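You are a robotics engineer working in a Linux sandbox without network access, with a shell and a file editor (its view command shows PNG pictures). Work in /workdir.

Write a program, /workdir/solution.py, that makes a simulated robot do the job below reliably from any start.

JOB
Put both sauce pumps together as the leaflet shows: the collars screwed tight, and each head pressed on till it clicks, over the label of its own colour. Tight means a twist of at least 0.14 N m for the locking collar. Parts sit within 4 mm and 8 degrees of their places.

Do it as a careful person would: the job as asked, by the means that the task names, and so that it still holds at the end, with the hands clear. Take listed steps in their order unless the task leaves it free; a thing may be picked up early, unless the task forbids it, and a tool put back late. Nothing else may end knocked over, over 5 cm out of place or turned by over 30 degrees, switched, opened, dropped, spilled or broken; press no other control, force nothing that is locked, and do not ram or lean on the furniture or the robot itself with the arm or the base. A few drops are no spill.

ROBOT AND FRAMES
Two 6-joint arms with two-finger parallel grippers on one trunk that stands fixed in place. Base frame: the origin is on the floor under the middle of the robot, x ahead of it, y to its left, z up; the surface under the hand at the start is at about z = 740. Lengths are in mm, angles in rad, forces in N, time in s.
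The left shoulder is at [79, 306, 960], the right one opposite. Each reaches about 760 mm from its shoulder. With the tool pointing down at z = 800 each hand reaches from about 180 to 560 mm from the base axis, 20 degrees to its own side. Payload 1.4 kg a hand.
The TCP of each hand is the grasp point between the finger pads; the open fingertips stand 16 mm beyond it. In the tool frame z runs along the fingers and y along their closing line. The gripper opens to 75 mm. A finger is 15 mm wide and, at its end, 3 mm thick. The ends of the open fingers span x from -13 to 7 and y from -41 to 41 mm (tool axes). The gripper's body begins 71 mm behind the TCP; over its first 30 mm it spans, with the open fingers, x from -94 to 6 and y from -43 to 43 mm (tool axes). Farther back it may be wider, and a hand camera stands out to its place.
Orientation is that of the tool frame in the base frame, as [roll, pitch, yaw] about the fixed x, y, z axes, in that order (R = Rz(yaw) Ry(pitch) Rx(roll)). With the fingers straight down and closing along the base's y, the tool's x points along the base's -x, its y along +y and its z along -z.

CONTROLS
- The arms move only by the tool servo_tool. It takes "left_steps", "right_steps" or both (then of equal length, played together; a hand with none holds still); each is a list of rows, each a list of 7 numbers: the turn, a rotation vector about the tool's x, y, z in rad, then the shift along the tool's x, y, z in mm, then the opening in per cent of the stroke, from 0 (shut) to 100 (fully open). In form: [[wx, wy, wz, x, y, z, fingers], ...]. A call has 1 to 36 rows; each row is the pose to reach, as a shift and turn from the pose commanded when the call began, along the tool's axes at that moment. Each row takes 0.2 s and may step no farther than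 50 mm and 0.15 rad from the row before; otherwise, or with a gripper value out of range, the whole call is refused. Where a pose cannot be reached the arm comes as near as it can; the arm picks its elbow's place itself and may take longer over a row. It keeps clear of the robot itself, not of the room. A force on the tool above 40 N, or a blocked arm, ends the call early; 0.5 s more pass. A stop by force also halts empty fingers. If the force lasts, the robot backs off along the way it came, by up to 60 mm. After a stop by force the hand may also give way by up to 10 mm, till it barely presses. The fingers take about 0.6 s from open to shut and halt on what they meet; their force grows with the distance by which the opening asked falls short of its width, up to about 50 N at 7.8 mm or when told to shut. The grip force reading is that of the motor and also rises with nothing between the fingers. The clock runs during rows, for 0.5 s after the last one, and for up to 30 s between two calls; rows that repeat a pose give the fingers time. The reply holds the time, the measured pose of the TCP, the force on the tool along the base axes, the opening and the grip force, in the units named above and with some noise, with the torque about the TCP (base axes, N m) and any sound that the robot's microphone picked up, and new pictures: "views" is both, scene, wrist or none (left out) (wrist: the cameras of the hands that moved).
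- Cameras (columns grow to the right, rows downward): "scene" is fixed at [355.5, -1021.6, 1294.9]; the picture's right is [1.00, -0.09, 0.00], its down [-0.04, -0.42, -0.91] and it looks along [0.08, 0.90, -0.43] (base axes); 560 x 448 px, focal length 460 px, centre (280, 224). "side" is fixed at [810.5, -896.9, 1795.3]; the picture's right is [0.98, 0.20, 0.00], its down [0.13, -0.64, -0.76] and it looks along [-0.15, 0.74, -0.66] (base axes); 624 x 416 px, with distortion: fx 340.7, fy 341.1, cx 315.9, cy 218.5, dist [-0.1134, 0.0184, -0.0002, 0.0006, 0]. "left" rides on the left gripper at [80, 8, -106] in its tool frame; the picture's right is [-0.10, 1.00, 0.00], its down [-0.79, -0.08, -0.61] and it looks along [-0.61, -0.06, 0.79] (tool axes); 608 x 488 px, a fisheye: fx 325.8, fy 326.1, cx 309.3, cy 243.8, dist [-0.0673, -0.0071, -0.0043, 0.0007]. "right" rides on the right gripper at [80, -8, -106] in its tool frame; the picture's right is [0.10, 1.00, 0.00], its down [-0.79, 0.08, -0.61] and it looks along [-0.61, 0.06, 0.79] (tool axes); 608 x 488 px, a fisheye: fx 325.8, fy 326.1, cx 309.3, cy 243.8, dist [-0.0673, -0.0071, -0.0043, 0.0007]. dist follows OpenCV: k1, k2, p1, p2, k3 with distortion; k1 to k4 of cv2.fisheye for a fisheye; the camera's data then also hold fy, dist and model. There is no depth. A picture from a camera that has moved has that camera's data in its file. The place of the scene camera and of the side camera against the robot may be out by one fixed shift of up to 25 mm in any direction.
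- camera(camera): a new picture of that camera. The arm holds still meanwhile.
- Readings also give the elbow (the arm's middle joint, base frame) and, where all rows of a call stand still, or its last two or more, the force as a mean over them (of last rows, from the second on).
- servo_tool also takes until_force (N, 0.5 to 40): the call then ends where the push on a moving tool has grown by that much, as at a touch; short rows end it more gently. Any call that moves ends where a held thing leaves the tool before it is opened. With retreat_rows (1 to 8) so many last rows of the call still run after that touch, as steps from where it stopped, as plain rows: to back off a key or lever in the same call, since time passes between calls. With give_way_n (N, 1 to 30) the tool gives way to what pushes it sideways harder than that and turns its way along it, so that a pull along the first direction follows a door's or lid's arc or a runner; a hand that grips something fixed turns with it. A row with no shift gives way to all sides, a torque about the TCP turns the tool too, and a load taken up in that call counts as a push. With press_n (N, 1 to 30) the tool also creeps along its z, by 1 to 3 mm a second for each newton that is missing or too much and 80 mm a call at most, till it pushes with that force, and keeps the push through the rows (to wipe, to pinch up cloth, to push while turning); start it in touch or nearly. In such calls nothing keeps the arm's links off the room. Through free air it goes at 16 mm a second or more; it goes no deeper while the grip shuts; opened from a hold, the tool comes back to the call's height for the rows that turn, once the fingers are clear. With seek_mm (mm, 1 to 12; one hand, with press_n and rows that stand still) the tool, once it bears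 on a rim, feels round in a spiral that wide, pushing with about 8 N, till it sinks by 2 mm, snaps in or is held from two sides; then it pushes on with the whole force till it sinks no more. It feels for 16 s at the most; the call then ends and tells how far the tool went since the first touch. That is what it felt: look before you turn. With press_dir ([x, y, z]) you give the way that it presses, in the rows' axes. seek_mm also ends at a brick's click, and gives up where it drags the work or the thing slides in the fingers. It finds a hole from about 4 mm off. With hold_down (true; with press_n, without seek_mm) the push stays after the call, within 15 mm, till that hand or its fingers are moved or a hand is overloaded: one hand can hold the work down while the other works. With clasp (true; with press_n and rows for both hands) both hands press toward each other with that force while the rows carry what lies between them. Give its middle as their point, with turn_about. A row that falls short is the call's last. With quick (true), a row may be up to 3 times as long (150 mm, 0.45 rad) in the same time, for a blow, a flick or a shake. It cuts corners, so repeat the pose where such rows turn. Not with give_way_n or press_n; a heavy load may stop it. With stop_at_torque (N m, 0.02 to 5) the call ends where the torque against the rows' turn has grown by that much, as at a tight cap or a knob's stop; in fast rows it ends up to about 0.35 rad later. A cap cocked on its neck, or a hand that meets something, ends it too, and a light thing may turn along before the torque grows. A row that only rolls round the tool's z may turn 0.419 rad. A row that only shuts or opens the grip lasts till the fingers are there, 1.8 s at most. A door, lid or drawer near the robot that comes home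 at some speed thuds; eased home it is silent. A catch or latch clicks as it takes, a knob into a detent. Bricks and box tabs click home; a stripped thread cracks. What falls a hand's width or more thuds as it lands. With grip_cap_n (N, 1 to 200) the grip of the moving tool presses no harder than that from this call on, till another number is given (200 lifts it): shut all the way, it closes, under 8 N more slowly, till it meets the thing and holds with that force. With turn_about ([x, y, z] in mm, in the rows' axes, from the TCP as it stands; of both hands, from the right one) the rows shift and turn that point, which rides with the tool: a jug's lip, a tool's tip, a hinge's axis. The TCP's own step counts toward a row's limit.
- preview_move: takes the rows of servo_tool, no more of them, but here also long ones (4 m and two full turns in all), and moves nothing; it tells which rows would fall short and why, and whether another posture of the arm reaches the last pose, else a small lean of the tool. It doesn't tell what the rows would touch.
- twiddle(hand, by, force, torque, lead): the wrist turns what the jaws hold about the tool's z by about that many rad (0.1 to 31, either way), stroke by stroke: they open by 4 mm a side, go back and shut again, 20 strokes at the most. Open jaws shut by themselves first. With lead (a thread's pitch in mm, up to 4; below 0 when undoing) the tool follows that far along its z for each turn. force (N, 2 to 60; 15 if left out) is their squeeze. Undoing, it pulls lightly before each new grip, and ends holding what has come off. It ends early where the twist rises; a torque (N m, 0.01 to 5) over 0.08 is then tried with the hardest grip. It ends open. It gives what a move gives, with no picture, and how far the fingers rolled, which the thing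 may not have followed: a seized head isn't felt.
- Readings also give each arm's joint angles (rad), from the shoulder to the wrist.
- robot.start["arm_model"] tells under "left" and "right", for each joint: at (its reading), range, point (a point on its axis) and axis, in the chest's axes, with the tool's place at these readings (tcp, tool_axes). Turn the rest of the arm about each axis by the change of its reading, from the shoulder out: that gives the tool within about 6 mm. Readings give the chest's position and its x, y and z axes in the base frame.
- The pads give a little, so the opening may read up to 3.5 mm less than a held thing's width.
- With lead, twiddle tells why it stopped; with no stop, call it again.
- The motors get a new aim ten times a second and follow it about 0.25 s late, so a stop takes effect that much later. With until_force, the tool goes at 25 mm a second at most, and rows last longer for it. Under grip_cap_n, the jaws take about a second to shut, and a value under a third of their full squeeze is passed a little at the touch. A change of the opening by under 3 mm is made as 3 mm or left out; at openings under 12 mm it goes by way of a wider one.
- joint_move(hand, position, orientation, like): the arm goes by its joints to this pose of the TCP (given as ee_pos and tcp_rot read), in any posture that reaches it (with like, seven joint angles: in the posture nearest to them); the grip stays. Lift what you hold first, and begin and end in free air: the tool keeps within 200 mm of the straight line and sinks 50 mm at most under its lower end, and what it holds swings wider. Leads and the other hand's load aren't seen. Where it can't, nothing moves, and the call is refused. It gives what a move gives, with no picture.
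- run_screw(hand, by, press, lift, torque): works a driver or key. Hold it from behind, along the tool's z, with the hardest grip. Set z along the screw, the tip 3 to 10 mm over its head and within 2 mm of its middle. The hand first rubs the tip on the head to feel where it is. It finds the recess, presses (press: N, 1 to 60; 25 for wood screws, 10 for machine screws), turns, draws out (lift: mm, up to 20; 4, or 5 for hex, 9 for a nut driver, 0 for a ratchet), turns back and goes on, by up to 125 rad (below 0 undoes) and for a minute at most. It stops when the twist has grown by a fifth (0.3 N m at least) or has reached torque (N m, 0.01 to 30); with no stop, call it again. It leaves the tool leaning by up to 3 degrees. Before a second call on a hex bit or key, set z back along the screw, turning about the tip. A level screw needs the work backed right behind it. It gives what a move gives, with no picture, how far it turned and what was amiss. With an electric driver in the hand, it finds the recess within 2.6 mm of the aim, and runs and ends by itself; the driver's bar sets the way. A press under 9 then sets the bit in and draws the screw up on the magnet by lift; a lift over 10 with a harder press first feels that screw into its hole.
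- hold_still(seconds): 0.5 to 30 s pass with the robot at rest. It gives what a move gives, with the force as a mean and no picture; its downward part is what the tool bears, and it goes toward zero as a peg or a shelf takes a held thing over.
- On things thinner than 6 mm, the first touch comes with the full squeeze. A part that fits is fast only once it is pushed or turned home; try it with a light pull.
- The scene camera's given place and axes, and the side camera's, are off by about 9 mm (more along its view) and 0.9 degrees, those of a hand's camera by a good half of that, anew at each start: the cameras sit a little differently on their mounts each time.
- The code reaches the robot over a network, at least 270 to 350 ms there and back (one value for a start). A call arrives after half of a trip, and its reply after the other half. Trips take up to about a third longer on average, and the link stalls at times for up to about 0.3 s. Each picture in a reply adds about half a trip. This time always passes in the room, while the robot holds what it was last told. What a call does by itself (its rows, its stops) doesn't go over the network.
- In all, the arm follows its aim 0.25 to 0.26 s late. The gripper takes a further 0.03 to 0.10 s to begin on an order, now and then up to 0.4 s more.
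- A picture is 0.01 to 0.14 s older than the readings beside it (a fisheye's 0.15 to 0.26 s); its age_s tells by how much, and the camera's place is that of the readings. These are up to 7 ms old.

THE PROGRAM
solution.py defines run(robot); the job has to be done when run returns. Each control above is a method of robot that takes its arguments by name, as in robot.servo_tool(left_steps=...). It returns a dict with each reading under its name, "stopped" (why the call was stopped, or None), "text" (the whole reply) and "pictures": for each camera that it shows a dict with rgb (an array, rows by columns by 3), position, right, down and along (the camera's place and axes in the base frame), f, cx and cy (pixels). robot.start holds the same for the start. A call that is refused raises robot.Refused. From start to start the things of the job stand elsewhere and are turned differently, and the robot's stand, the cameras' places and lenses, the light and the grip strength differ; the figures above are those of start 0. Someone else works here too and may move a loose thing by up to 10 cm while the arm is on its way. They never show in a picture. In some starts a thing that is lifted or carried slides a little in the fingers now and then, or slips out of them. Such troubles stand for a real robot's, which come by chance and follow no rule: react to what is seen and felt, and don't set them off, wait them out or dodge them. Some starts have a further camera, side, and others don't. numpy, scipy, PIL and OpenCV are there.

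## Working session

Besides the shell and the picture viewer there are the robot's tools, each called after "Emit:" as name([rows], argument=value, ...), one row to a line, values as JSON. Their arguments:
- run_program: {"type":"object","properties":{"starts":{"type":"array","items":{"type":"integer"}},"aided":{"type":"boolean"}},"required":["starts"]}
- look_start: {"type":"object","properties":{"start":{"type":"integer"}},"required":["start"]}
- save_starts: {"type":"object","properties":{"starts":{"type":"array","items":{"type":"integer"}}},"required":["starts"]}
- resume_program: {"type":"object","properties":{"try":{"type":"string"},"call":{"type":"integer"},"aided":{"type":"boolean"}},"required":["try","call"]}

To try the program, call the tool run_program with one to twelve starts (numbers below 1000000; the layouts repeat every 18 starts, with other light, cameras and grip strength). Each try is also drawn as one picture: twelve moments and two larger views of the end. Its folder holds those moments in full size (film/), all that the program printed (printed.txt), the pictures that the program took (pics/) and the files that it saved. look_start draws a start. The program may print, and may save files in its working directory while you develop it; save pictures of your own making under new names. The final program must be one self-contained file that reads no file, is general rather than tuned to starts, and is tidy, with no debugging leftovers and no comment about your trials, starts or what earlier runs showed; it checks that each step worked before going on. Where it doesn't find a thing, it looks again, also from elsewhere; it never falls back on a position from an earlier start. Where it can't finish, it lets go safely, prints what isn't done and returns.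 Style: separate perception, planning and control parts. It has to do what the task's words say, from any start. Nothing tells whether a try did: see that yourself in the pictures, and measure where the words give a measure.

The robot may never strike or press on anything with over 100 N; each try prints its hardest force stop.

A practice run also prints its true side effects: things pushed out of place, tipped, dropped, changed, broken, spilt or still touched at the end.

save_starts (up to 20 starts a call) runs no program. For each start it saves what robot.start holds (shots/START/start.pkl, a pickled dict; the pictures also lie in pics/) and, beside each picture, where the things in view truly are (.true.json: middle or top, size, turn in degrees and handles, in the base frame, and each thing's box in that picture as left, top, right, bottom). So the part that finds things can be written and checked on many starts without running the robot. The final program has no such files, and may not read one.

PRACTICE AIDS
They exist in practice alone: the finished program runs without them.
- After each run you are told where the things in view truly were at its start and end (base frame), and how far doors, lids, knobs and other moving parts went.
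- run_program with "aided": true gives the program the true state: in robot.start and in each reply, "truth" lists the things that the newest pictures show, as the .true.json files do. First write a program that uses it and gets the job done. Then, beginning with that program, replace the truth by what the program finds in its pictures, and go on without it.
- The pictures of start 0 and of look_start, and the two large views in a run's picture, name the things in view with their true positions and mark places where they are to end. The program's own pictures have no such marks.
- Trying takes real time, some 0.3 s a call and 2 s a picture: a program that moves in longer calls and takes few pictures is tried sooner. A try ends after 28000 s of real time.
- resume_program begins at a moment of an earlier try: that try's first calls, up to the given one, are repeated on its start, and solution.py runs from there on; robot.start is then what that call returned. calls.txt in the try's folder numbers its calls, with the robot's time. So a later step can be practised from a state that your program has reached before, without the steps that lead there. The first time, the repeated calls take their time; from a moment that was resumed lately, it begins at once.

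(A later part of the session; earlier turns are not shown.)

Emit:
run_program(starts=[78,79,80,81,82,83,84,85,86,87])

```text
start 78: the program ran to its end; ended at 2217 s after 852 calls; force stops 0; side effects: none; picture: runs/072_start78/film.png
truly, at the start (base frame, mm): sauce pump stand middle [319.0, 22.0, 765.0], turned -129.0 degrees; sauce jar middle [429.0, 442.0, 796.0], turned -84.0 degrees; jar lid middle [280.0, 427.0, 754.0], turned -84.0 degrees; pump barrel middle [452.0, 361.0, 799.0], turned -84.0 degrees; pump spring middle [420.0, 285.0, 774.0], turned -84.0 degrees; pump piston middle [358.0, 352.0, 788.0], turned -84.0 degrees; sauce jar middle [448.0, -346.0, 796.0], turned -86.0 degrees; jar lid middle [298.0, -356.0, 754.0], turned -86.0 degrees; pump barrel middle [408.0, -258.0, 799.0], turned 107.0 degrees; pump spring middle [413.0, -193.0, 774.0], turned -86.0 degrees; pump piston middle [363.0, -270.0, 788.0], turned -86.0 degrees; locking collar middle [330.0, 281.0, 752.0], turned 6.0 degrees; yellow pump head middle [247.0, -266.0, 758.0], turned -45.0 degrees; locking collar middle [324.0, -204.0, 752.0], turned 4.0 degrees; red pump head middle [248.0, 323.0, 758.0], turned -84.0 degrees; left sauce pump tray middle [352.0, 363.0, 749.0], turned -84.0 degrees
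truly, at the end (base frame, mm): sauce pump stand middle [320.0, 22.0, 765.0], turned -129.0 degrees; sauce jar middle [352.0, 63.0, 798.0], turned -130.0 degrees; jar lid middle [352.0, 63.0, 855.0], turned -132.0 degrees; pump barrel middle [352.0, 63.0, 834.0], turned -131.0 degrees; pump spring middle [351.0, 62.0, 815.0], turned -99.0 degrees; pump piston middle [352.0, 63.0, 889.0], turned -142.0 degrees; sauce jar middle [287.0, -18.0, 798.0], turned -131.0 degrees; jar lid middle [287.0, -18.0, 855.0], turned -132.0 degrees; pump barrel middle [288.0, -18.0, 834.0], turned 138.0 degrees; pump spring middle [288.0, -18.0, 815.0], turned -60.0 degrees; pump piston middle [288.0, -18.0, 889.0], turned -40.0 degrees; locking collar middle [352.0, 63.0, 885.0], turned 25.0 degrees; yellow pump head middle [334.0, 77.0, 935.0], turned -128.0 degrees; locking collar middle [288.0, -18.0, 885.0], turned -10.0 degrees; red pump head middle [271.0, -4.0, 935.0], turned -129.0 degrees; left sauce pump tray middle [352.0, 363.0, 749.0], turned -84.0 degrees
Done: fitting the yellow pump's jar
Done: fitting the red pump's jar
Done: fitting the yellow pump's lid
Done: fitting the red pump's lid
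Done: fitting the yellow pump's barrel
Done: fitting the red pump's barrel
Done: fitting the yellow pump's spring
Done: fitting the red pump's spring
Done: fitting the yellow pump's piston
Done: fitting the red pump's piston
Done: fitting the yellow pump's collar
Done: screwing the yellow pump's collar tight
Done: fitting the red pump's collar
Done: screwing the red pump's collar tight
Done: fitting the yellow pump's head
Done: fitting the red pump's head
Both pumps are together.

start 79: the program ran to its end; ended at 2233 s after 847 calls; force stops 0; side effects: none; picture: runs/072_start79/film.png
truly, at the start (base frame, mm): sauce pump stand middle [298.0, 181.0, 765.0], turned 157.0 degrees; sauce jar middle [434.0, 619.0, 796.0], turned -91.0 degrees; jar lid middle [284.0, 621.0, 754.0], turned -91.0 degrees; pump barrel middle [448.0, 537.0, 799.0], turned -91.0 degrees; pump spring middle [407.0, 464.0, 774.0], turned -91.0 degrees; pump piston middle [353.0, 538.0, 788.0], turned -91.0 degrees; sauce jar middle [438.0, -195.0, 796.0], turned -90.0 degrees; jar lid middle [322.0, -208.0, 754.0], turned 67.0 degrees; pump barrel middle [415.0, -282.0, 795.0], turned -46.0 degrees; pump spring middle [413.0, -40.0, 774.0], turned -90.0 degrees; pump piston middle [358.0, -113.0, 788.0], turned -90.0 degrees; locking collar middle [317.0, 470.0, 752.0], turned -1.0 degrees; yellow pump head middle [258.0, -103.0, 758.0], turned 149.0 degrees; locking collar middle [323.0, -45.0, 752.0], turned 0.0 degrees; red pump head middle [240.0, 521.0, 758.0], turned -91.0 degrees; red staff t-shirt middle [388.0, -437.0, 784.0], its own corners (two of the hem, then the upper outer ends) [[379.0, -343.0, 744.0], [407.0, -447.0, 742.0], [258.0, -356.0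, 752.0], [447.0, -367.0, 741.0]], the middle of its top edge [355.0, -548.0, 745.0], 12% lying open
truly, at the end (base frame, mm): sauce pump stand middle [298.0, 181.0, 765.0], turned 157.0 degrees; sauce jar middle [250.0, 201.0, 798.0], turned -25.0 degrees; jar lid middle [250.0, 201.0, 855.0], turned -27.0 degrees; pump barrel middle [248.0, 201.0, 834.0], turned -117.0 degrees; pump piston middle [249.0, 201.0, 889.0], turned -162.0 degrees; sauce jar middle [345.0, 160.0, 798.0], turned -24.0 degrees; jar lid middle [345.0, 160.0, 855.0], turned 154.0 degrees; pump barrel middle [345.0, 159.0, 834.0], turned -26.0 degrees; pump piston middle [346.0, 159.0, 889.0], turned -54.0 degrees; locking collar middle [248.0, 201.0, 885.0], turned -87.0 degrees; yellow pump head middle [355.0, 180.0, 935.0], turned 157.0 degrees; locking collar middle [345.0, 159.0, 885.0], turned 34.0 degrees; red pump head middle [258.0, 221.0, 935.0], turned 157.0 degrees; red staff t-shirt middle [388.0, -437.0, 784.0], its own corners (two of the hem, then the upper outer ends) [[379.0, -343.0, 744.0], [407.0, -447.0, 742.0], [258.0, -356.0, 752.0], [447.0, -367.0, 741.0]], the middle of its top edge [355.0, -548.0, 745.0], 12% lying open; left sauce pump tray middle [348.0, 550.0, 749.0], turned -91.0 degrees; right sauce pump tray middle [353.0, -125.0, 749.0], turned -90.0 degrees
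Done: fitting the yellow pump's jar
Done: fitting the red pump's jar
Done: fitting the yellow pump's lid
Done: fitting the red pump's lid
Done: fitting the yellow pump's barrel
Done: fitting the red pump's barrel
Done: fitting the yellow pump's spring
Done: fitting the red pump's spring
Done: fitting the yellow pump's piston
Done: fitting the red pump's piston
Done: fitting the yellow pump's collar
Done: screwing the yellow pump's collar tight
Done: fitting the red pump's collar
Done: screwing the red pump's collar tight
Done: fitting the yellow pump's head
Done: fitting the red pump's head
Both pumps are together.

start 80: the program ran to its end; ended at 2258 s after 860 calls; force stops 0; side effects: none; picture: runs/072_start80/film.png
truly, at the start (base frame, mm): sauce pump stand middle [386.0, 75.0, 765.0], turned -178.0 degrees; sauce jar middle [433.0, 430.0, 796.0], turned -78.0 degrees; jar lid middle [287.0, 398.0, 754.0], turned -78.0 degrees; pump barrel middle [465.0, 353.0, 799.0], turned -78.0 degrees; pump spring middle [442.0, 274.0, 774.0], turned -78.0 degrees; pump piston middle [373.0, 333.0, 788.0], turned -78.0 degrees; sauce jar middle [438.0, -345.0, 796.0], turned -90.0 degrees; jar lid middle [288.0, -345.0, 754.0], turned -90.0 degrees; pump barrel middle [398.0, -436.0, 795.0], turned 79.0 degrees; pump spring middle [413.0, -190.0, 774.0], turned -90.0 degrees; pump piston middle [358.0, -263.0, 788.0], turned -90.0 degrees; locking collar middle [353.0, 259.0, 752.0], turned 12.0 degrees; yellow pump head middle [246.0, -245.0, 758.0], turned -90.0 degrees; locking collar middle [323.0, -195.0, 752.0], turned 0.0 degrees; red pump head middle [267.0, 292.0, 758.0], turned -78.0 degrees; right sauce pump tray middle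 [353.0, -275.0, 749.0], turned -90.0 degrees
truly, at the end (base frame, mm): sauce pump stand middle [386.0, 75.0, 765.0], turned -178.0 degrees; sauce jar middle [438.0, 78.0, 798.0], turned -180.0 degrees; jar lid middle [438.0, 78.0, 855.0], turned 178.0 degrees; pump barrel middle [437.0, 78.0, 834.0], turned -91.0 degrees; pump piston middle [437.0, 78.0, 889.0], turned -121.0 degrees; sauce jar middle [334.0, 75.0, 798.0], turned 0.0 degrees; jar lid middle [334.0, 75.0, 855.0], turned -2.0 degrees; pump barrel middle [334.0, 75.0, 834.0], turned 180.0 degrees; pump piston middle [334.0, 75.0, 889.0], turned -63.0 degrees; locking collar middle [437.0, 78.0, 885.0], turned 27.0 degrees; yellow pump head middle [436.0, 100.0, 935.0], turned -178.0 degrees; locking collar middle [334.0, 75.0, 885.0], turned -1.0 degrees; red pump head middle [333.0, 97.0, 935.0], turned -179.0 degrees; left sauce pump tray middle [365.0, 344.0, 749.0], turned -78.0 degrees; right sauce pump tray middle [353.0, -275.0, 749.0], turned -90.0 degrees; red staff t-shirt middle [388.0, -587.0, 784.0], its own corners (two of the hem, then the upper outer ends) [[379.0, -493.0, 744.0], [407.0, -597.0, 742.0], [258.0, -506.0, 752.0], [447.0, -517.0, 741.0]], the middle of its top edge [355.0, -698.0, 745.0], 12% lying open
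Done: fitting the yellow pump's jar
Done: fitting the red pump's jar
Done: fitting the yellow pump's lid
Snag: a part slipped out of the right hand
Done: fitting the red pump's lid
Done: fitting the yellow pump's barrel
Done: fitting the red pump's barrel
Done: fitting the yellow pump's spring
Done: fitting the red pump's spring
Done: fitting the yellow pump's piston
Done: fitting the red pump's piston
Done: fitting the yellow pump's collar
Done: screwing the yellow pump's collar tight
Done: fitting the red pump's collar
Done: screwing the red pump's collar tight
Done: fitting the yellow pump's head
Done: fitting the red pump's head
Both pumps are together.

start 81: the program ran to its end; ended at 2397 s after 927 calls; force stops 0; side effects: none; picture: runs/072_start81/film.png
truly, at the start (base frame, mm): sauce pump stand middle [375.0, 181.0, 765.0], turned 78.0 degrees; sauce jar middle [582.0, 602.0, 796.0], turned -92.0 degrees; jar lid middle [432.0, 608.0, 754.0], turned -92.0 degrees; pump barrel middle [593.0, 519.0, 799.0], turned -92.0 degrees; pump spring middle [550.0, 448.0, 774.0], turned -92.0 degrees; pump piston middle [498.0, 523.0, 788.0], turned -92.0 degrees; sauce jar middle [538.0, -245.0, 796.0], turned -90.0 degrees; jar lid middle [418.0, -247.0, 754.0], turned 113.0 degrees; pump barrel middle [534.0, -343.0, 795.0], turned -72.0 degrees; pump spring middle [513.0, -90.0, 774.0], turned -90.0 degrees; pump piston middle [458.0, -163.0, 788.0], turned -90.0 degrees; locking collar middle [460.0, 457.0, 752.0], turned -2.0 degrees; yellow pump head middle [352.0, -161.0, 758.0], turned -101.0 degrees; locking collar middle [423.0, -95.0, 752.0], turned 0.0 degrees; red pump head middle [385.0, 510.0, 758.0], turned -92.0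 degrees; red staff t-shirt middle [488.0, -487.0, 784.0], its own corners (two of the hem, then the upper outer ends) [[479.0, -393.0, 744.0], [507.0, -497.0, 742.0], [358.0, -406.0, 752.0], [547.0, -417.0, 741.0]], the middle of its top edge [455.0, -598.0, 745.0], 12% lying open
truly, at the end (base frame, mm): sauce pump stand middle [375.0, 181.0, 765.0], turned 78.0 degrees; sauce jar middle [385.0, 231.0, 798.0], turned -102.0 degrees; jar lid middle [385.0, 231.0, 855.0], turned -104.0 degrees; pump barrel middle [385.0, 230.0, 834.0], turned -105.0 degrees; pump piston middle [385.0, 230.0, 889.0], turned -133.0 degrees; sauce jar middle [364.0, 130.0, 798.0], turned -103.0 degrees; jar lid middle [364.0, 130.0, 855.0], turned 75.0 degrees; pump barrel middle [364.0, 129.0, 834.0], turned -15.0 degrees; pump piston middle [364.0, 129.0, 889.0], turned -76.0 degrees; locking collar middle [385.0, 230.0, 885.0], turned -76.0 degrees; yellow pump head middle [386.0, 125.0, 935.0], turned 78.0 degrees; locking collar middle [364.0, 129.0, 885.0], turned 28.0 degrees; red pump head middle [407.0, 226.0, 935.0], turned 78.0 degrees; red staff t-shirt middle [488.0, -487.0, 784.0], its own corners (two of the hem, then the upper outer ends) [[479.0, -393.0, 744.0], [507.0, -497.0, 742.0], [358.0, -406.0, 752.0], [547.0, -417.0, 741.0]], the middle of its top edge [455.0, -598.0, 745.0], 12% lying open; left sauce pump tray middle [493.0, 535.0, 749.0], turned -93.0 degrees; right sauce pump tray middle [453.0, -175.0, 749.0], turned -90.0 degrees
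Done: fitting the yellow pump's jar
Done: fitting the red pump's jar
Done: fitting the yellow pump's lid
Done: fitting the red pump's lid
Done: fitting the yellow pump's barrel
Done: fitting the red pump's barrel
Done: fitting the yellow pump's spring
Done: fitting the red pump's spring
Done: fitting the yellow pump's piston
Done: fitting the red pump's piston
Done: fitting the yellow pump's collar
Done: screwing the yellow pump's collar tight
Done: fitting the red pump's collar
Done: screwing the red pump's collar tight
Done: fitting the yellow pump's head
Done: fitting the red pump's head
Both pumps are together.

start 82: the program ran to its end; ended at 2684 s after 989 calls; force stops 0; side effects: none; picture: runs/072_start82/film.png
truly, at the start (base frame, mm): sauce pump stand middle [471.0, 129.0, 765.0], turned 38.0 degrees; sauce jar middle [589.0, 493.0, 796.0], turned -94.0 degrees; jar lid middle [440.0, 504.0, 754.0], turned -94.0 degrees; pump barrel middle [598.0, 410.0, 799.0], turned -94.0 degrees; pump spring middle [553.0, 340.0, 774.0], turned -94.0 degrees; pump piston middle [503.0, 417.0, 788.0], turned -94.0 degrees; sauce jar middle [556.0, -306.0, 796.0], turned 76.0 degrees; jar lid middle [382.0, -291.0, 754.0], turned -173.0 degrees; pump barrel middle [583.0, -385.0, 795.0], turned 180.0 degrees; pump spring middle [563.0, -140.0, 774.0], turned -90.0 degrees; pump piston middle [508.0, -213.0, 788.0], turned -90.0 degrees; locking collar middle [463.0, 352.0, 752.0], turned -4.0 degrees; yellow pump head middle [396.0, -195.0, 758.0], turned -90.0 degrees; locking collar middle [473.0, -145.0, 752.0], turned 0.0 degrees; red pump head middle [390.0, 408.0, 758.0], turned -94.0 degrees; left sauce pump tray middle [499.0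, 430.0, 749.0], turned -94.0 degrees
truly, at the end (base frame, mm): sauce pump stand middle [472.0, 129.0, 765.0], turned 38.0 degrees; sauce jar middle [513.0, 160.0, 798.0], turned -144.0 degrees; jar lid middle [513.0, 160.0, 855.0], turned -146.0 degrees; pump barrel middle [514.0, 160.0, 834.0], turned -145.0 degrees; pump piston middle [514.0, 161.0, 889.0], turned -144.0 degrees; sauce jar middle [431.0, 97.0, 798.0], turned 36.0 degrees; jar lid middle [431.0, 97.0, 855.0], turned -146.0 degrees; pump barrel middle [432.0, 97.0, 834.0], turned -145.0 degrees; pump spring middle [431.0, 98.0, 815.0], turned -44.0 degrees; pump piston middle [432.0, 97.0, 889.0], turned -56.0 degrees; locking collar middle [514.0, 160.0, 885.0], turned -85.0 degrees; yellow pump head middle [447.0, 79.0, 935.0], turned 37.0 degrees; locking collar middle [432.0, 97.0, 885.0], turned 48.0 degrees; red pump head middle [528.0, 143.0, 935.0], turned 38.0 degrees; left sauce pump tray middle [499.0, 430.0, 749.0], turned -94.0 degrees; red staff t-shirt middle [538.0, -537.0, 784.0], its own corners (two of the hem, then the upper outer ends) [[529.0, -443.0, 744.0], [557.0, -547.0, 742.0], [408.0, -456.0, 752.0], [597.0, -467.0, 741.0]], the middle of its top edge [505.0, -648.0, 745.0], 12% lying open
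Done: fitting the yellow pump's jar
Done: fitting the red pump's jar
Done: fitting the yellow pump's lid
Done: fitting the red pump's lid
Done: fitting the yellow pump's barrel
Done: fitting the red pump's barrel
Done: fitting the yellow pump's spring
Done: fitting the red pump's spring
Done: fitting the yellow pump's piston
Done: fitting the red pump's piston
Snag: the collar is not where it was
Done: fitting the yellow pump's collar
Done: screwing the yellow pump's collar tight
Done: fitting the red pump's collar
Done: screwing the red pump's collar tight
Done: fitting the yellow pump's head
Done: fitting the red pump's head
Both pumps are together.

start 83: the program ran to its end; ended at 2550 s after 932 calls; force stops 0; side effects: none; picture: runs/072_start83/film.png
truly, at the start (base frame, mm): sauce pump stand middle [394.0, 97.0, 765.0], turned -180.0 degrees; sauce jar middle [478.0, 440.0, 796.0], turned -81.0 degrees; jar lid middle [330.0, 415.0, 754.0], turned -81.0 degrees; pump barrel middle [507.0, 361.0, 799.0], turned -81.0 degrees; pump spring middle [479.0, 283.0, 774.0], turned -81.0 degrees; pump piston middle [413.0, 346.0, 788.0], turned -81.0 degrees; sauce jar middle [479.0, -404.0, 796.0], turned -90.0 degrees; jar lid middle [287.0, -397.0, 754.0], turned 8.0 degrees; pump barrel middle [494.0, -321.0, 799.0], turned -90.0 degrees; pump spring middle [454.0, -249.0, 774.0], turned -90.0 degrees; pump piston middle [399.0, -322.0, 788.0], turned -90.0 degrees; locking collar middle [389.0, 273.0, 752.0], turned 9.0 degrees; yellow pump head middle [287.0, -304.0, 758.0], turned -90.0 degrees; locking collar middle [364.0, -254.0, 752.0], turned 0.0 degrees; red pump head middle [305.0, 310.0, 758.0], turned -81.0 degrees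; left sauce pump tray middle [406.0, 357.0, 749.0], turned -81.0 degrees
truly, at the end (base frame, mm): sauce pump stand middle [394.0, 97.0, 765.0], turned -180.0 degrees; sauce jar middle [446.0, 98.0, 798.0], turned 178.0 degrees; jar lid middle [446.0, 98.0, 855.0], turned 177.0 degrees; pump barrel middle [445.0, 98.0, 834.0], turned -93.0 degrees; pump piston middle [446.0, 99.0, 889.0], turned -123.0 degrees; sauce jar middle [342.0, 97.0, 798.0], turned -1.0 degrees; jar lid middle [342.0, 96.0, 855.0], turned 177.0 degrees; pump barrel middle [341.0, 96.0, 834.0], turned -2.0 degrees; pump spring middle [339.0, 97.0, 815.0], turned -43.0 degrees; pump piston middle [340.0, 96.0, 889.0], turned -31.0 degrees; locking collar middle [445.0, 98.0, 885.0], turned 36.0 degrees; yellow pump head middle [446.0, 121.0, 935.0], turned 180.0 degrees; locking collar middle [341.0, 96.0, 885.0], turned -4.0 degrees; red pump head middle [340.0, 119.0, 935.0], turned -180.0 degrees; left sauce pump tray middle [406.0, 357.0, 749.0], turned -81.0 degrees; right sauce pump tray middle [394.0, -334.0, 749.0], turned -90.0 degrees
Done: fitting the yellow pump's jar
Done: fitting the red pump's jar
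Done: fitting the yellow pump's lid
Done: fitting the red pump's lid
Done: fitting the yellow pump's barrel
Done: fitting the red pump's barrel
Done: fitting the yellow pump's spring
Done: fitting the red pump's spring
Done: fitting the yellow pump's piston
Done: fitting the red pump's piston
Done: fitting the yellow pump's collar
Done: screwing the yellow pump's collar tight
Done: fitting the red pump's collar
Done: screwing the red pump's collar tight
Done: fitting the yellow pump's head
Done: fitting the red pump's head
Both pumps are together.

start 84: the program ran to its end; ended at 2556 s after 939 calls; force stops 0; side effects: none; picture: runs/072_start84/film.png
truly, at the start (base frame, mm): sauce pump stand middle [353.0, 135.0, 765.0], turned 100.0 degrees; sauce jar middle [470.0, 588.0, 796.0], turned -84.0 degrees; jar lid middle [321.0, 571.0, 754.0], turned -84.0 degrees; pump barrel middle [494.0, 508.0, 799.0], turned -84.0 degrees; pump spring middle [463.0, 431.0, 774.0], turned -84.0 degrees; pump piston middle [400.0, 498.0, 788.0], turned -84.0 degrees; sauce jar middle [468.0, -248.0, 796.0], turned -41.0 degrees; jar lid middle [335.0, -228.0, 754.0], turned -14.0 degrees; pump barrel middle [502.0, -164.0, 799.0], turned -88.0 degrees; pump spring middle [460.0, -92.0, 774.0], turned -88.0 degrees; pump piston middle [407.0, -166.0, 788.0], turned -88.0 degrees; locking collar middle [373.0, 426.0, 752.0], turned 6.0 degrees; yellow pump head middle [294.0, -152.0, 758.0], turned -88.0 degrees; locking collar middle [370.0, -99.0, 752.0], turned 2.0 degrees; red pump head middle [290.0, 467.0, 758.0], turned -84.0 degrees; red staff t-shirt middle [438.0, -487.0, 784.0], its own corners (two of the hem, then the upper outer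 ends) [[429.0, -393.0, 744.0], [457.0, -497.0, 742.0], [308.0, -406.0, 752.0], [497.0, -417.0, 741.0]], the middle of its top edge [405.0, -598.0, 745.0], 12% lying open
truly, at the end (base frame, mm): sauce pump stand middle [353.0, 135.0, 765.0], turned 100.0 degrees; sauce jar middle [344.0, 186.0, 798.0], turned -82.0 degrees; jar lid middle [344.0, 186.0, 855.0], turned -83.0 degrees; pump barrel middle [343.0, 185.0, 834.0], turned -173.0 degrees; pump piston middle [343.0, 184.0, 889.0], turned -142.0 degrees; sauce jar middle [361.0, 83.0, 798.0], turned -82.0 degrees; jar lid middle [361.0, 83.0, 855.0], turned -83.0 degrees; pump barrel middle [361.0, 83.0, 834.0], turned -83.0 degrees; pump spring middle [361.0, 82.0, 815.0], turned -74.0 degrees; pump piston middle [361.0, 83.0, 889.0], turned -56.0 degrees; locking collar middle [343.0, 185.0, 885.0], turned -78.0 degrees; yellow pump head middle [383.0, 87.0, 935.0], turned 100.0 degrees; locking collar middle [361.0, 83.0, 885.0], turned 70.0 degrees; red pump head middle [365.0, 188.0, 935.0], turned 100.0 degrees; red staff t-shirt middle [438.0, -487.0, 784.0], its own corners (two of the hem, then the upper outer ends) [[429.0, -393.0, 744.0], [457.0, -497.0, 742.0], [308.0, -406.0, 752.0], [497.0, -417.0, 741.0]], the middle of its top edge [405.0, -598.0, 745.0], 12% lying open; left sauce pump tray middle [393.0, 509.0, 749.0], turned -84.0 degrees
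Done: fitting the yellow pump's jar
Done: fitting the red pump's jar
Done: fitting the yellow pump's lid
Done: fitting the red pump's lid
Done: fitting the yellow pump's barrel
Done: fitting the red pump's barrel
Done: fitting the yellow pump's spring
Done: fitting the red pump's spring
Done: fitting the yellow pump's piston
Done: fitting the red pump's piston
Done: fitting the yellow pump's collar
Done: screwing the yellow pump's collar tight
Done: fitting the red pump's collar
Done: screwing the red pump's collar tight
Done: fitting the yellow pump's head
Done: fitting the red pump's head
Both pumps are together.

start 85: the program ran to its end; ended at 3776 s after 913 calls; force stops 0; side effects: none; picture: runs/072_start85/film.png
truly, at the start (base frame, mm): sauce pump stand middle [363.0, 66.0, 765.0], turned 8.0 degrees; sauce jar middle [454.0, 373.0, 796.0], turned -95.0 degrees; jar lid middle [304.0, 387.0, 754.0], turned -95.0 degrees; pump barrel middle [461.0, 290.0, 799.0], turned -95.0 degrees; pump spring middle [415.0, 221.0, 774.0], turned -95.0 degrees; pump piston middle [367.0, 299.0, 788.0], turned -95.0 degrees; sauce jar middle [412.0, -426.0, 796.0], turned 91.0 degrees; jar lid middle [248.0, -383.0, 754.0], turned -153.0 degrees; pump barrel middle [462.0, -329.0, 799.0], turned -93.0 degrees; pump spring middle [425.0, -254.0, 774.0], turned -93.0 degrees; pump piston middle [367.0, -325.0, 788.0], turned -93.0 degrees; locking collar middle [326.0, 234.0, 752.0], turned -5.0 degrees; yellow pump head middle [256.0, -302.0, 758.0], turned -93.0 degrees; locking collar middle [335.0, -255.0, 752.0], turned -3.0 degrees; red pump head middle [253.0, 291.0, 758.0], turned -95.0 degrees; right sauce pump tray middle [362.0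, -336.0, 749.0], turned -93.0 degrees
truly, at the end (base frame, mm): sauce pump stand middle [363.0, 66.0, 765.0], turned 8.0 degrees; sauce jar middle [414.0, 74.0, 798.0], turned -172.0 degrees; jar lid middle [424.0, 81.0, 862.0], turned 147.0 degrees; pump barrel middle [461.0, 290.0, 799.0], turned -95.0 degrees; pump piston middle [367.0, 299.0, 788.0], turned -95.0 degrees; sauce jar middle [313.0, 57.0, 798.0], turned -172.0 degrees; jar lid middle [313.0, 57.0, 856.0], turned 8.0 degrees; pump barrel middle [462.0, -329.0, 799.0], turned -93.0 degrees; pump spring middle [425.0, -254.0, 774.0], turned -93.0 degrees; pump piston middle [367.0, -325.0, 788.0], turned -93.0 degrees; locking collar middle [326.0, 234.0, 752.0], turned -5.0 degrees; yellow pump head middle [256.0, -302.0, 758.0], turned -93.0 degrees; locking collar middle [335.0, -255.0, 752.0], turned -3.0 degrees; red pump head middle [253.0, 291.0, 758.0], turned -95.0 degrees; right sauce pump tray middle [362.0, -336.0, 749.0], turned -93.0 degrees; left sauce pump tray middle [363.0, 311.0, 749.0], turned -95.0 degrees
Done: fitting the yellow pump's jar
Done: fitting the red pump's jar
Done: fitting the yellow pump's lid
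Snag: a part slipped out of the left hand
Snag: the lid was not found
Snag: the lid was not found
Snag: the lid was not found
Snag: the lid was not found
Snag: the lid was not found
Snag: the lid was not found
Snag: the lid was not found
Snag: the lid was not found
Snag: the lid was not found
Giving up: 10 attempts were in vain
Not done: fitting the red pump's lid; fitting the yellow pump's barrel; fitting the red pump's barrel; fitting the yellow pump's spring; fitting the red pump's spring; fitting the yellow pump's piston; fitting the red pump's piston; fitting the yellow pump's collar; screwing the yellow pump's collar tight; fitting the red pump's collar; screwing the red pump's collar tight; fitting the yellow pump's head; fitting the red pump's head

start 86: the program ran to its end; ended at 2184 s after 850 calls; force stops 0; side effects: none; picture: runs/072_start86/film.png
truly, at the start (base frame, mm): sauce pump stand middle [333.0, 34.0, 765.0], turned 113.0 degrees; sauce jar middle [505.0, 430.0, 796.0], turned -88.0 degrees; jar lid middle [355.0, 424.0, 754.0], turned -88.0 degrees; pump barrel middle [523.0, 349.0, 799.0], turned -88.0 degrees; pump spring middle [487.0, 274.0, 774.0], turned -88.0 degrees; pump piston middle [429.0, 345.0, 788.0], turned -88.0 degrees; sauce jar middle [511.0, -351.0, 796.0], turned -84.0 degrees; jar lid middle [373.0, -379.0, 754.0], turned -64.0 degrees; pump barrel middle [469.0, -275.0, 799.0], turned -77.0 degrees; pump spring middle [470.0, -199.0, 774.0], turned -84.0 degrees; pump piston middle [423.0, -277.0, 788.0], turned -84.0 degrees; locking collar middle [396.0, 276.0, 752.0], turned 2.0 degrees; yellow pump head middle [306.0, -261.0, 758.0], turned 142.0 degrees; locking collar middle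 [381.0, -213.0, 752.0], turned 6.0 degrees; red pump head middle [317.0, 322.0, 758.0], turned -88.0 degrees; right sauce pump tray middle [420.0, -290.0, 749.0], turned -84.0 degrees
truly, at the end (base frame, mm): sauce pump stand middle [332.0, 34.0, 765.0], turned 113.0 degrees; sauce jar middle [313.0, 82.0, 798.0], turned -69.0 degrees; jar lid middle [312.0, 82.0, 855.0], turned -71.0 degrees; pump barrel middle [312.0, 82.0, 834.0], turned -160.0 degrees; pump piston middle [312.0, 82.0, 889.0], turned -128.0 degrees; sauce jar middle [352.0, -15.0, 798.0], turned -69.0 degrees; jar lid middle [352.0, -15.0, 855.0], turned 110.0 degrees; pump barrel middle [354.0, -16.0, 834.0], turned -70.0 degrees; pump spring middle [354.0, -16.0, 815.0], turned -83.0 degrees; pump piston middle [354.0, -16.0, 889.0], turned -46.0 degrees; locking collar middle [312.0, 82.0, 885.0], turned 21.0 degrees; yellow pump head middle [374.0, -7.0, 935.0], turned 112.0 degrees; locking collar middle [354.0, -16.0, 885.0], turned -23.0 degrees; red pump head middle [333.0, 91.0, 935.0], turned 113.0 degrees; left sauce pump tray middle [423.0, 357.0, 749.0], turned -88.0 degrees; right sauce pump tray middle [420.0, -290.0, 749.0], turned -84.0 degrees
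Done: fitting the yellow pump's jar
Done: fitting the red pump's jar
Done: fitting the yellow pump's lid
Done: fitting the red pump's lid
Done: fitting the yellow pump's barrel
Done: fitting the red pump's barrel
Done: fitting the yellow pump's spring
Done: fitting the red pump's spring
Done: fitting the yellow pump's piston
Done: fitting the red pump's piston
Done: fitting the yellow pump's collar
Done: screwing the yellow pump's collar tight
Done: fitting the red pump's collar
Done: screwing the red pump's collar tight
Done: fitting the yellow pump's head
Done: fitting the red pump's head
Both pumps are together.

start 87: the program ran to its end; ended at 2181 s after 848 calls; force stops 0; side effects: none; picture: runs/072_start87/film.png
truly, at the start (base frame, mm): sauce pump stand middle [335.0, 7.0, 765.0], turned -167.0 degrees; sauce jar middle [519.0, 427.0, 796.0], turned -97.0 degrees; jar lid middle [370.0, 445.0, 754.0], turned -97.0 degrees; pump barrel middle [525.0, 344.0, 799.0], turned -97.0 degrees; pump spring middle [476.0, 276.0, 774.0], turned -97.0 degrees; pump piston middle [430.0, 355.0, 788.0], turned -97.0 degrees; sauce jar middle [460.0, -347.0, 796.0], turned -148.0 degrees; jar lid middle [338.0, -345.0, 754.0], turned -90.0 degrees; pump barrel middle [368.0, -439.0, 795.0], turned -11.0 degrees; pump spring middle [463.0, -190.0, 774.0], turned -90.0 degrees; pump piston middle [408.0, -263.0, 788.0], turned -90.0 degrees; locking collar middle [388.0, 292.0, 752.0], turned -7.0 degrees; yellow pump head middle [278.0, -285.0, 758.0], turned -90.0 degrees; locking collar middle [373.0, -195.0, 752.0], turned 0.0 degrees; red pump head middle [317.0, 350.0, 758.0], turned -97.0 degrees; right sauce pump tray middle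 [403.0, -275.0, 749.0], turned -90.0 degrees
truly, at the end (base frame, mm): sauce pump stand middle [335.0, 7.0, 765.0], turned -167.0 degrees; sauce jar middle [386.0, 19.0, 798.0], turned -169.0 degrees; jar lid middle [386.0, 19.0, 855.0], turned -171.0 degrees; pump barrel middle [386.0, 18.0, 834.0], turned -170.0 degrees; pump spring middle [387.0, 18.0, 815.0], turned -137.0 degrees; pump piston middle [387.0, 18.0, 889.0], turned -138.0 degrees; sauce jar middle [285.0, -4.0, 798.0], turned 11.0 degrees; jar lid middle [285.0, -4.0, 855.0], turned 9.0 degrees; pump barrel middle [284.0, -5.0, 834.0], turned 101.0 degrees; pump spring middle [284.0, -6.0, 815.0], turned -56.0 degrees; pump piston middle [283.0, -5.0, 889.0], turned -34.0 degrees; locking collar middle [386.0, 18.0, 885.0], turned -102.0 degrees; yellow pump head middle [382.0, 39.0, 935.0], turned -168.0 degrees; locking collar middle [284.0, -5.0, 885.0], turned -4.0 degrees; red pump head middle [279.0, 17.0, 935.0], turned -167.0 degrees; left sauce pump tray middle [427.0, 368.0, 749.0], turned -97.0 degrees
Done: fitting the yellow pump's jar
Done: fitting the red pump's jar
Done: fitting the yellow pump's lid
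Done: fitting the red pump's lid
Done: fitting the yellow pump's barrel
Done: fitting the red pump's barrel
Done: fitting the yellow pump's spring
Done: fitting the red pump's spring
Done: fitting the yellow pump's piston
Done: fitting the red pump's piston
Done: fitting the yellow pump's collar
Done: screwing the yellow pump's collar tight
Done: fitting the red pump's collar
Done: screwing the red pump's collar tight
Done: fitting the yellow pump's head
Done: fitting the red pump's head
Both pumps are together.
```

```bash
cd /workdir && export OMP_NUM_THREADS=1 OPENBLAS_NUM_THREADS=1; cmp solution.py dev/solution_072.py && cmp solution.py runs/072_start78/solution.py && echo same; cat dev/ends.py; python dev/ends.py 072; grep -n "^def find_places" -B32 -A32 src/f_finder.py
```

```text
same
import cv2,glob,numpy as np,os,sys
run=sys.argv[1];ims=[]
for d in sorted(glob.glob(f'/workdir/runs/{run}_start*')):
    p=sorted(glob.glob(d+'/pics/*.png'),key=lambda f:int(os.path.basename(f).split('_')[0]))
    im=cv2.imread(p[-2]);im=cv2.resize(im,(400,320),interpolation=cv2.INTER_AREA)
    cv2.putText(im,d.split('start')[1],(3,18),0,.7,(0,255,0),2);ims.append(im)
while len(ims)%4: ims.append(0*ims[0])
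cv2.imwrite('/workdir/v/a.jpg',np.vstack([np.hstack(ims[k:k+4]) for k in range(0,len(ims),4)]),[1,90])
267-        own = [view for view in views if view.side == side]
268-        area = WORK_AREA.copy()
269-        area[SIDES.index(side), 1] = stand.pose[1, 3]
270-        places = [upright(*place[:2, 3], TABLE, yaw_of(place) + flip) for flip in (0, np.pi)
271-                  for place in FloorPlan(own, area, 4.0).likely_places(kind, STANDING, 2)]
272-        place, quality = max((weigh(own, kind, place, stand.bulk()) for place in places), key=lambda found: found[1])
273-        if quality > GOOD_FIT:
274-            scene.add(kind, upright(*place[:2, 3], TABLE, yaw_of(place)), spread(4, 0.05, 0.0003, 0.02))
275-
276-
277-def standing_places(scene, plan, kind, count):
278-    """Places for upright things of a kind, with how well they fit."""
279-    cover, known = scene.bulk(), known_places(scene)
280-    guesses = [resting(scene, place) for place in plan.likely_places(kind, STANDING, 3 * count + 3)] + cup_places(scene, kind)
281-    weighed = [weigh(plan.views, kind, place, cover) for place in guesses if is_vacant(kind, place, known)]
282-    return [(settled(scene, place), quality) for place, quality in best_apart(kind, weighed, known)]
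283-
284-
285-def toppled_places(scene, plan, kind):
286-    """Places for things of a kind that lie or stand, maybe with one end on something, or lean in or on a cup."""
287-    cover, known = scene.bulk(), known_places(scene)
288-    guesses = [(propped(kind, resting(scene, place, rest), slope), kind.height / 2) for rest in TOPPLED.get(kind, [])
289-               for place in plan.likely_places(kind, rest, 5) for slope in (0, -0.28, 0.28)]
290-    guesses += [(resting(scene, place), kind.height) for place in plan.likely_places(kind, STANDING, 3)]
291-    for place in turned_round(cup_places(scene, kind), 12):
292-        guesses.append((place @ pose(EZ * 5, rotation(EX * 0.4)), 0))
293-        guesses.append((propped(kind, place @ pose(EX * kind.height / 2) @ TOPPLED[kind][0], -0.28), kind.height / 2))
294-    weighed = [home_in(plan.views, kind, place, pivot, cover) for place, pivot in guesses if is_vacant(kind, place, known)]
295-    return best_apart(kind, [(settled(scene, place), quality) for place, quality in weighed
296-                             if -5 < kind.shape.bulk(place).lowest() - TABLE < 14], known)
297-
298-
299:def find_places(scene, plan, kind, count, hunches):
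300-    """Places for so many things of a kind, the best first. Toppled ones fit more freely, so they count a little less."""
301-    found = standing_places(scene, plan, kind, count)
302-    hunches = [weigh(plan.views, kind, place, scene.bulk()) for place in hunches]
303-    if sum(quality > SURE_FIT for _, quality in found + hunches) < count:
304-        found = best_apart(kind, found + [(place, quality - 0.05) for place, quality in toppled_places(scene, plan, kind)], [])
305-    return sorted(found + hunches, key=lambda entry: -entry[1])
306-
307-
308-def has_moved(scene, views, part):
309-    """Whether some views together show clearly that a part is not at its place."""
310-    cover = scene.bulk([part])
311-    fits = [fit_shape(view, part.kind.shape, part.pose, FRESH, view.cover + cover)
312-            for view in nearest_views(views, part.kind, part.pose, cover)]
313-    return sum(fit.extent for fit in fits) > 2 * CLEAR_EXTENT and joint_quality(fits) < GOOD_FIT
314-
315-
316-def is_flipped(scene, view, part):
317-    """Whether a part on the floor that passes for upright is upside down: a lid shows no ribs then, a collar its bore."""
318-    if part.kind not in (LID, COLLAR) or has_toppled(part.pose) or part.middle[2] > TABLE + 40:
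319-        return False
320-    cover = scene.cover(view.side, [part])
321-    if part.kind is LID:
322-        ribs = fit_shape(view, ribs_shape(), part.pose, spread(0.5, 0.5, 0.003, 0.005), cover)
323-        return ribs.extent > CLEAR_EXTENT and ribs.quality < NO_SIGN
324-    own, other = (fit_shape(view, COLLAR.shape, part.pose @ rest, FRESH, cover) for rest in (STANDING, upside_down(COLLAR)))
325-    return other.extent > CLEAR_EXTENT and other.quality > own.quality + 0.03
326-
327-
328-def known_places(scene):
329-    return [(thing.kind, thing.pose) for thing in scene.things if not (thing.lost or thing in trays_of(scene))]
330-
331-
```

View /workdir/runs/072_start85/film.png

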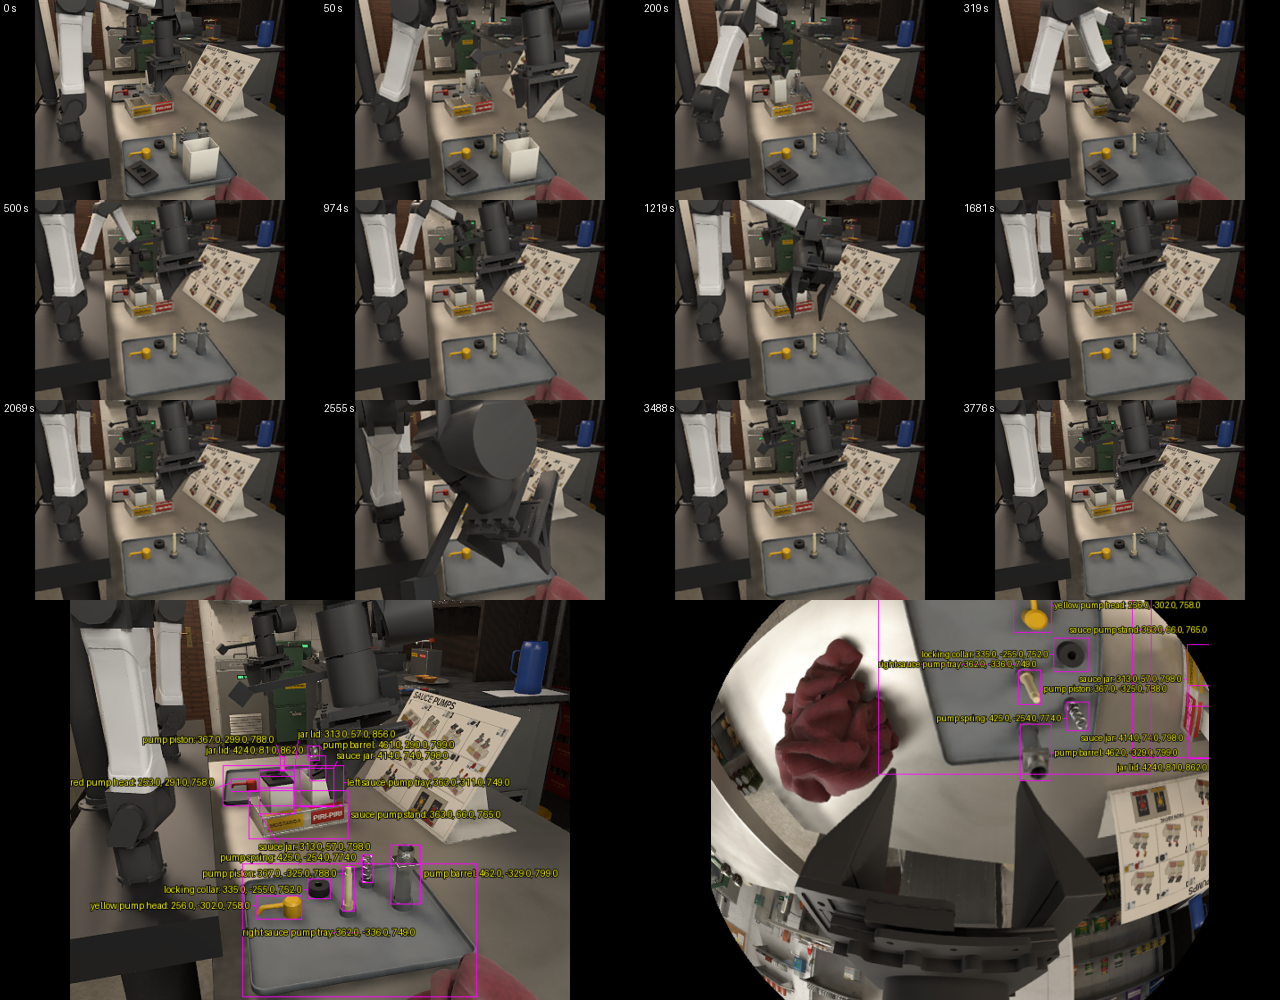

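View /workdir/v/a.jpg

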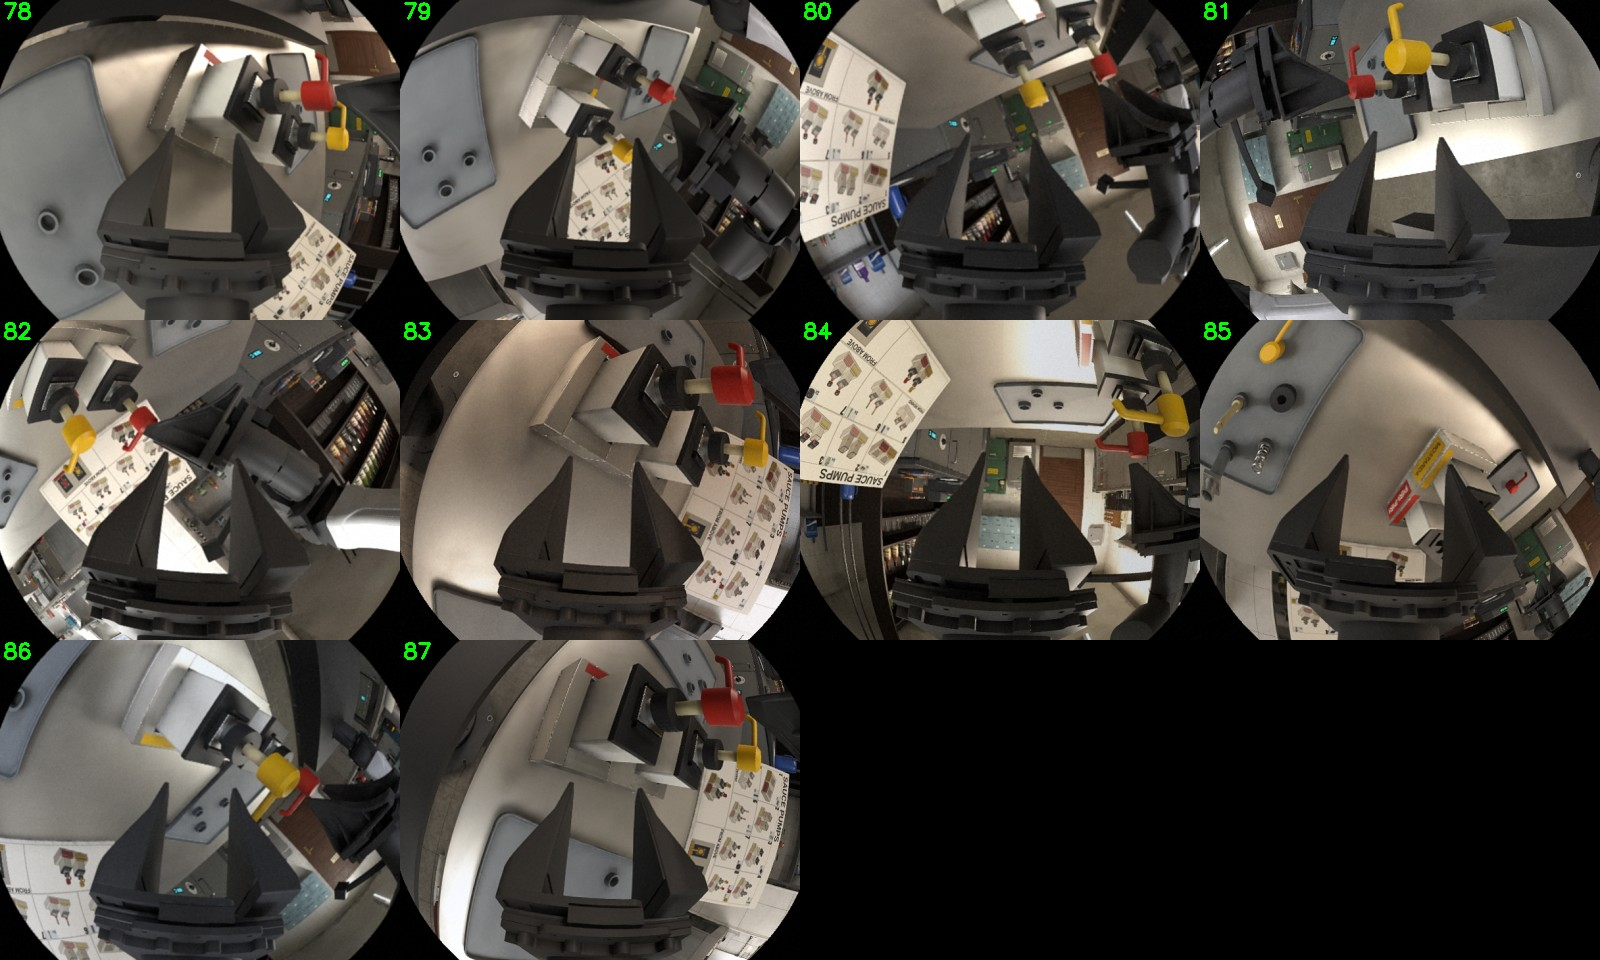

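```bash
cd /workdir && cmp solution.py runs/072_start87/solution.py && echo "identical to tested file"; grep -n -i "open(\|pickle\|truth\|debug\|trial\|start [0-9]" solution.py; grep -n "^def run" -A10 solution.py
```

```text
identical to tested file
2927:def run(robot):
2928-    job = Job(robot)
2929-    try:
2930-        job.prepare()
2931-        job.work()
2932-    except TROUBLES as trouble:
2933-        print("Giving up:", trouble)
2934-    finally:
2935-        job.finish()
```

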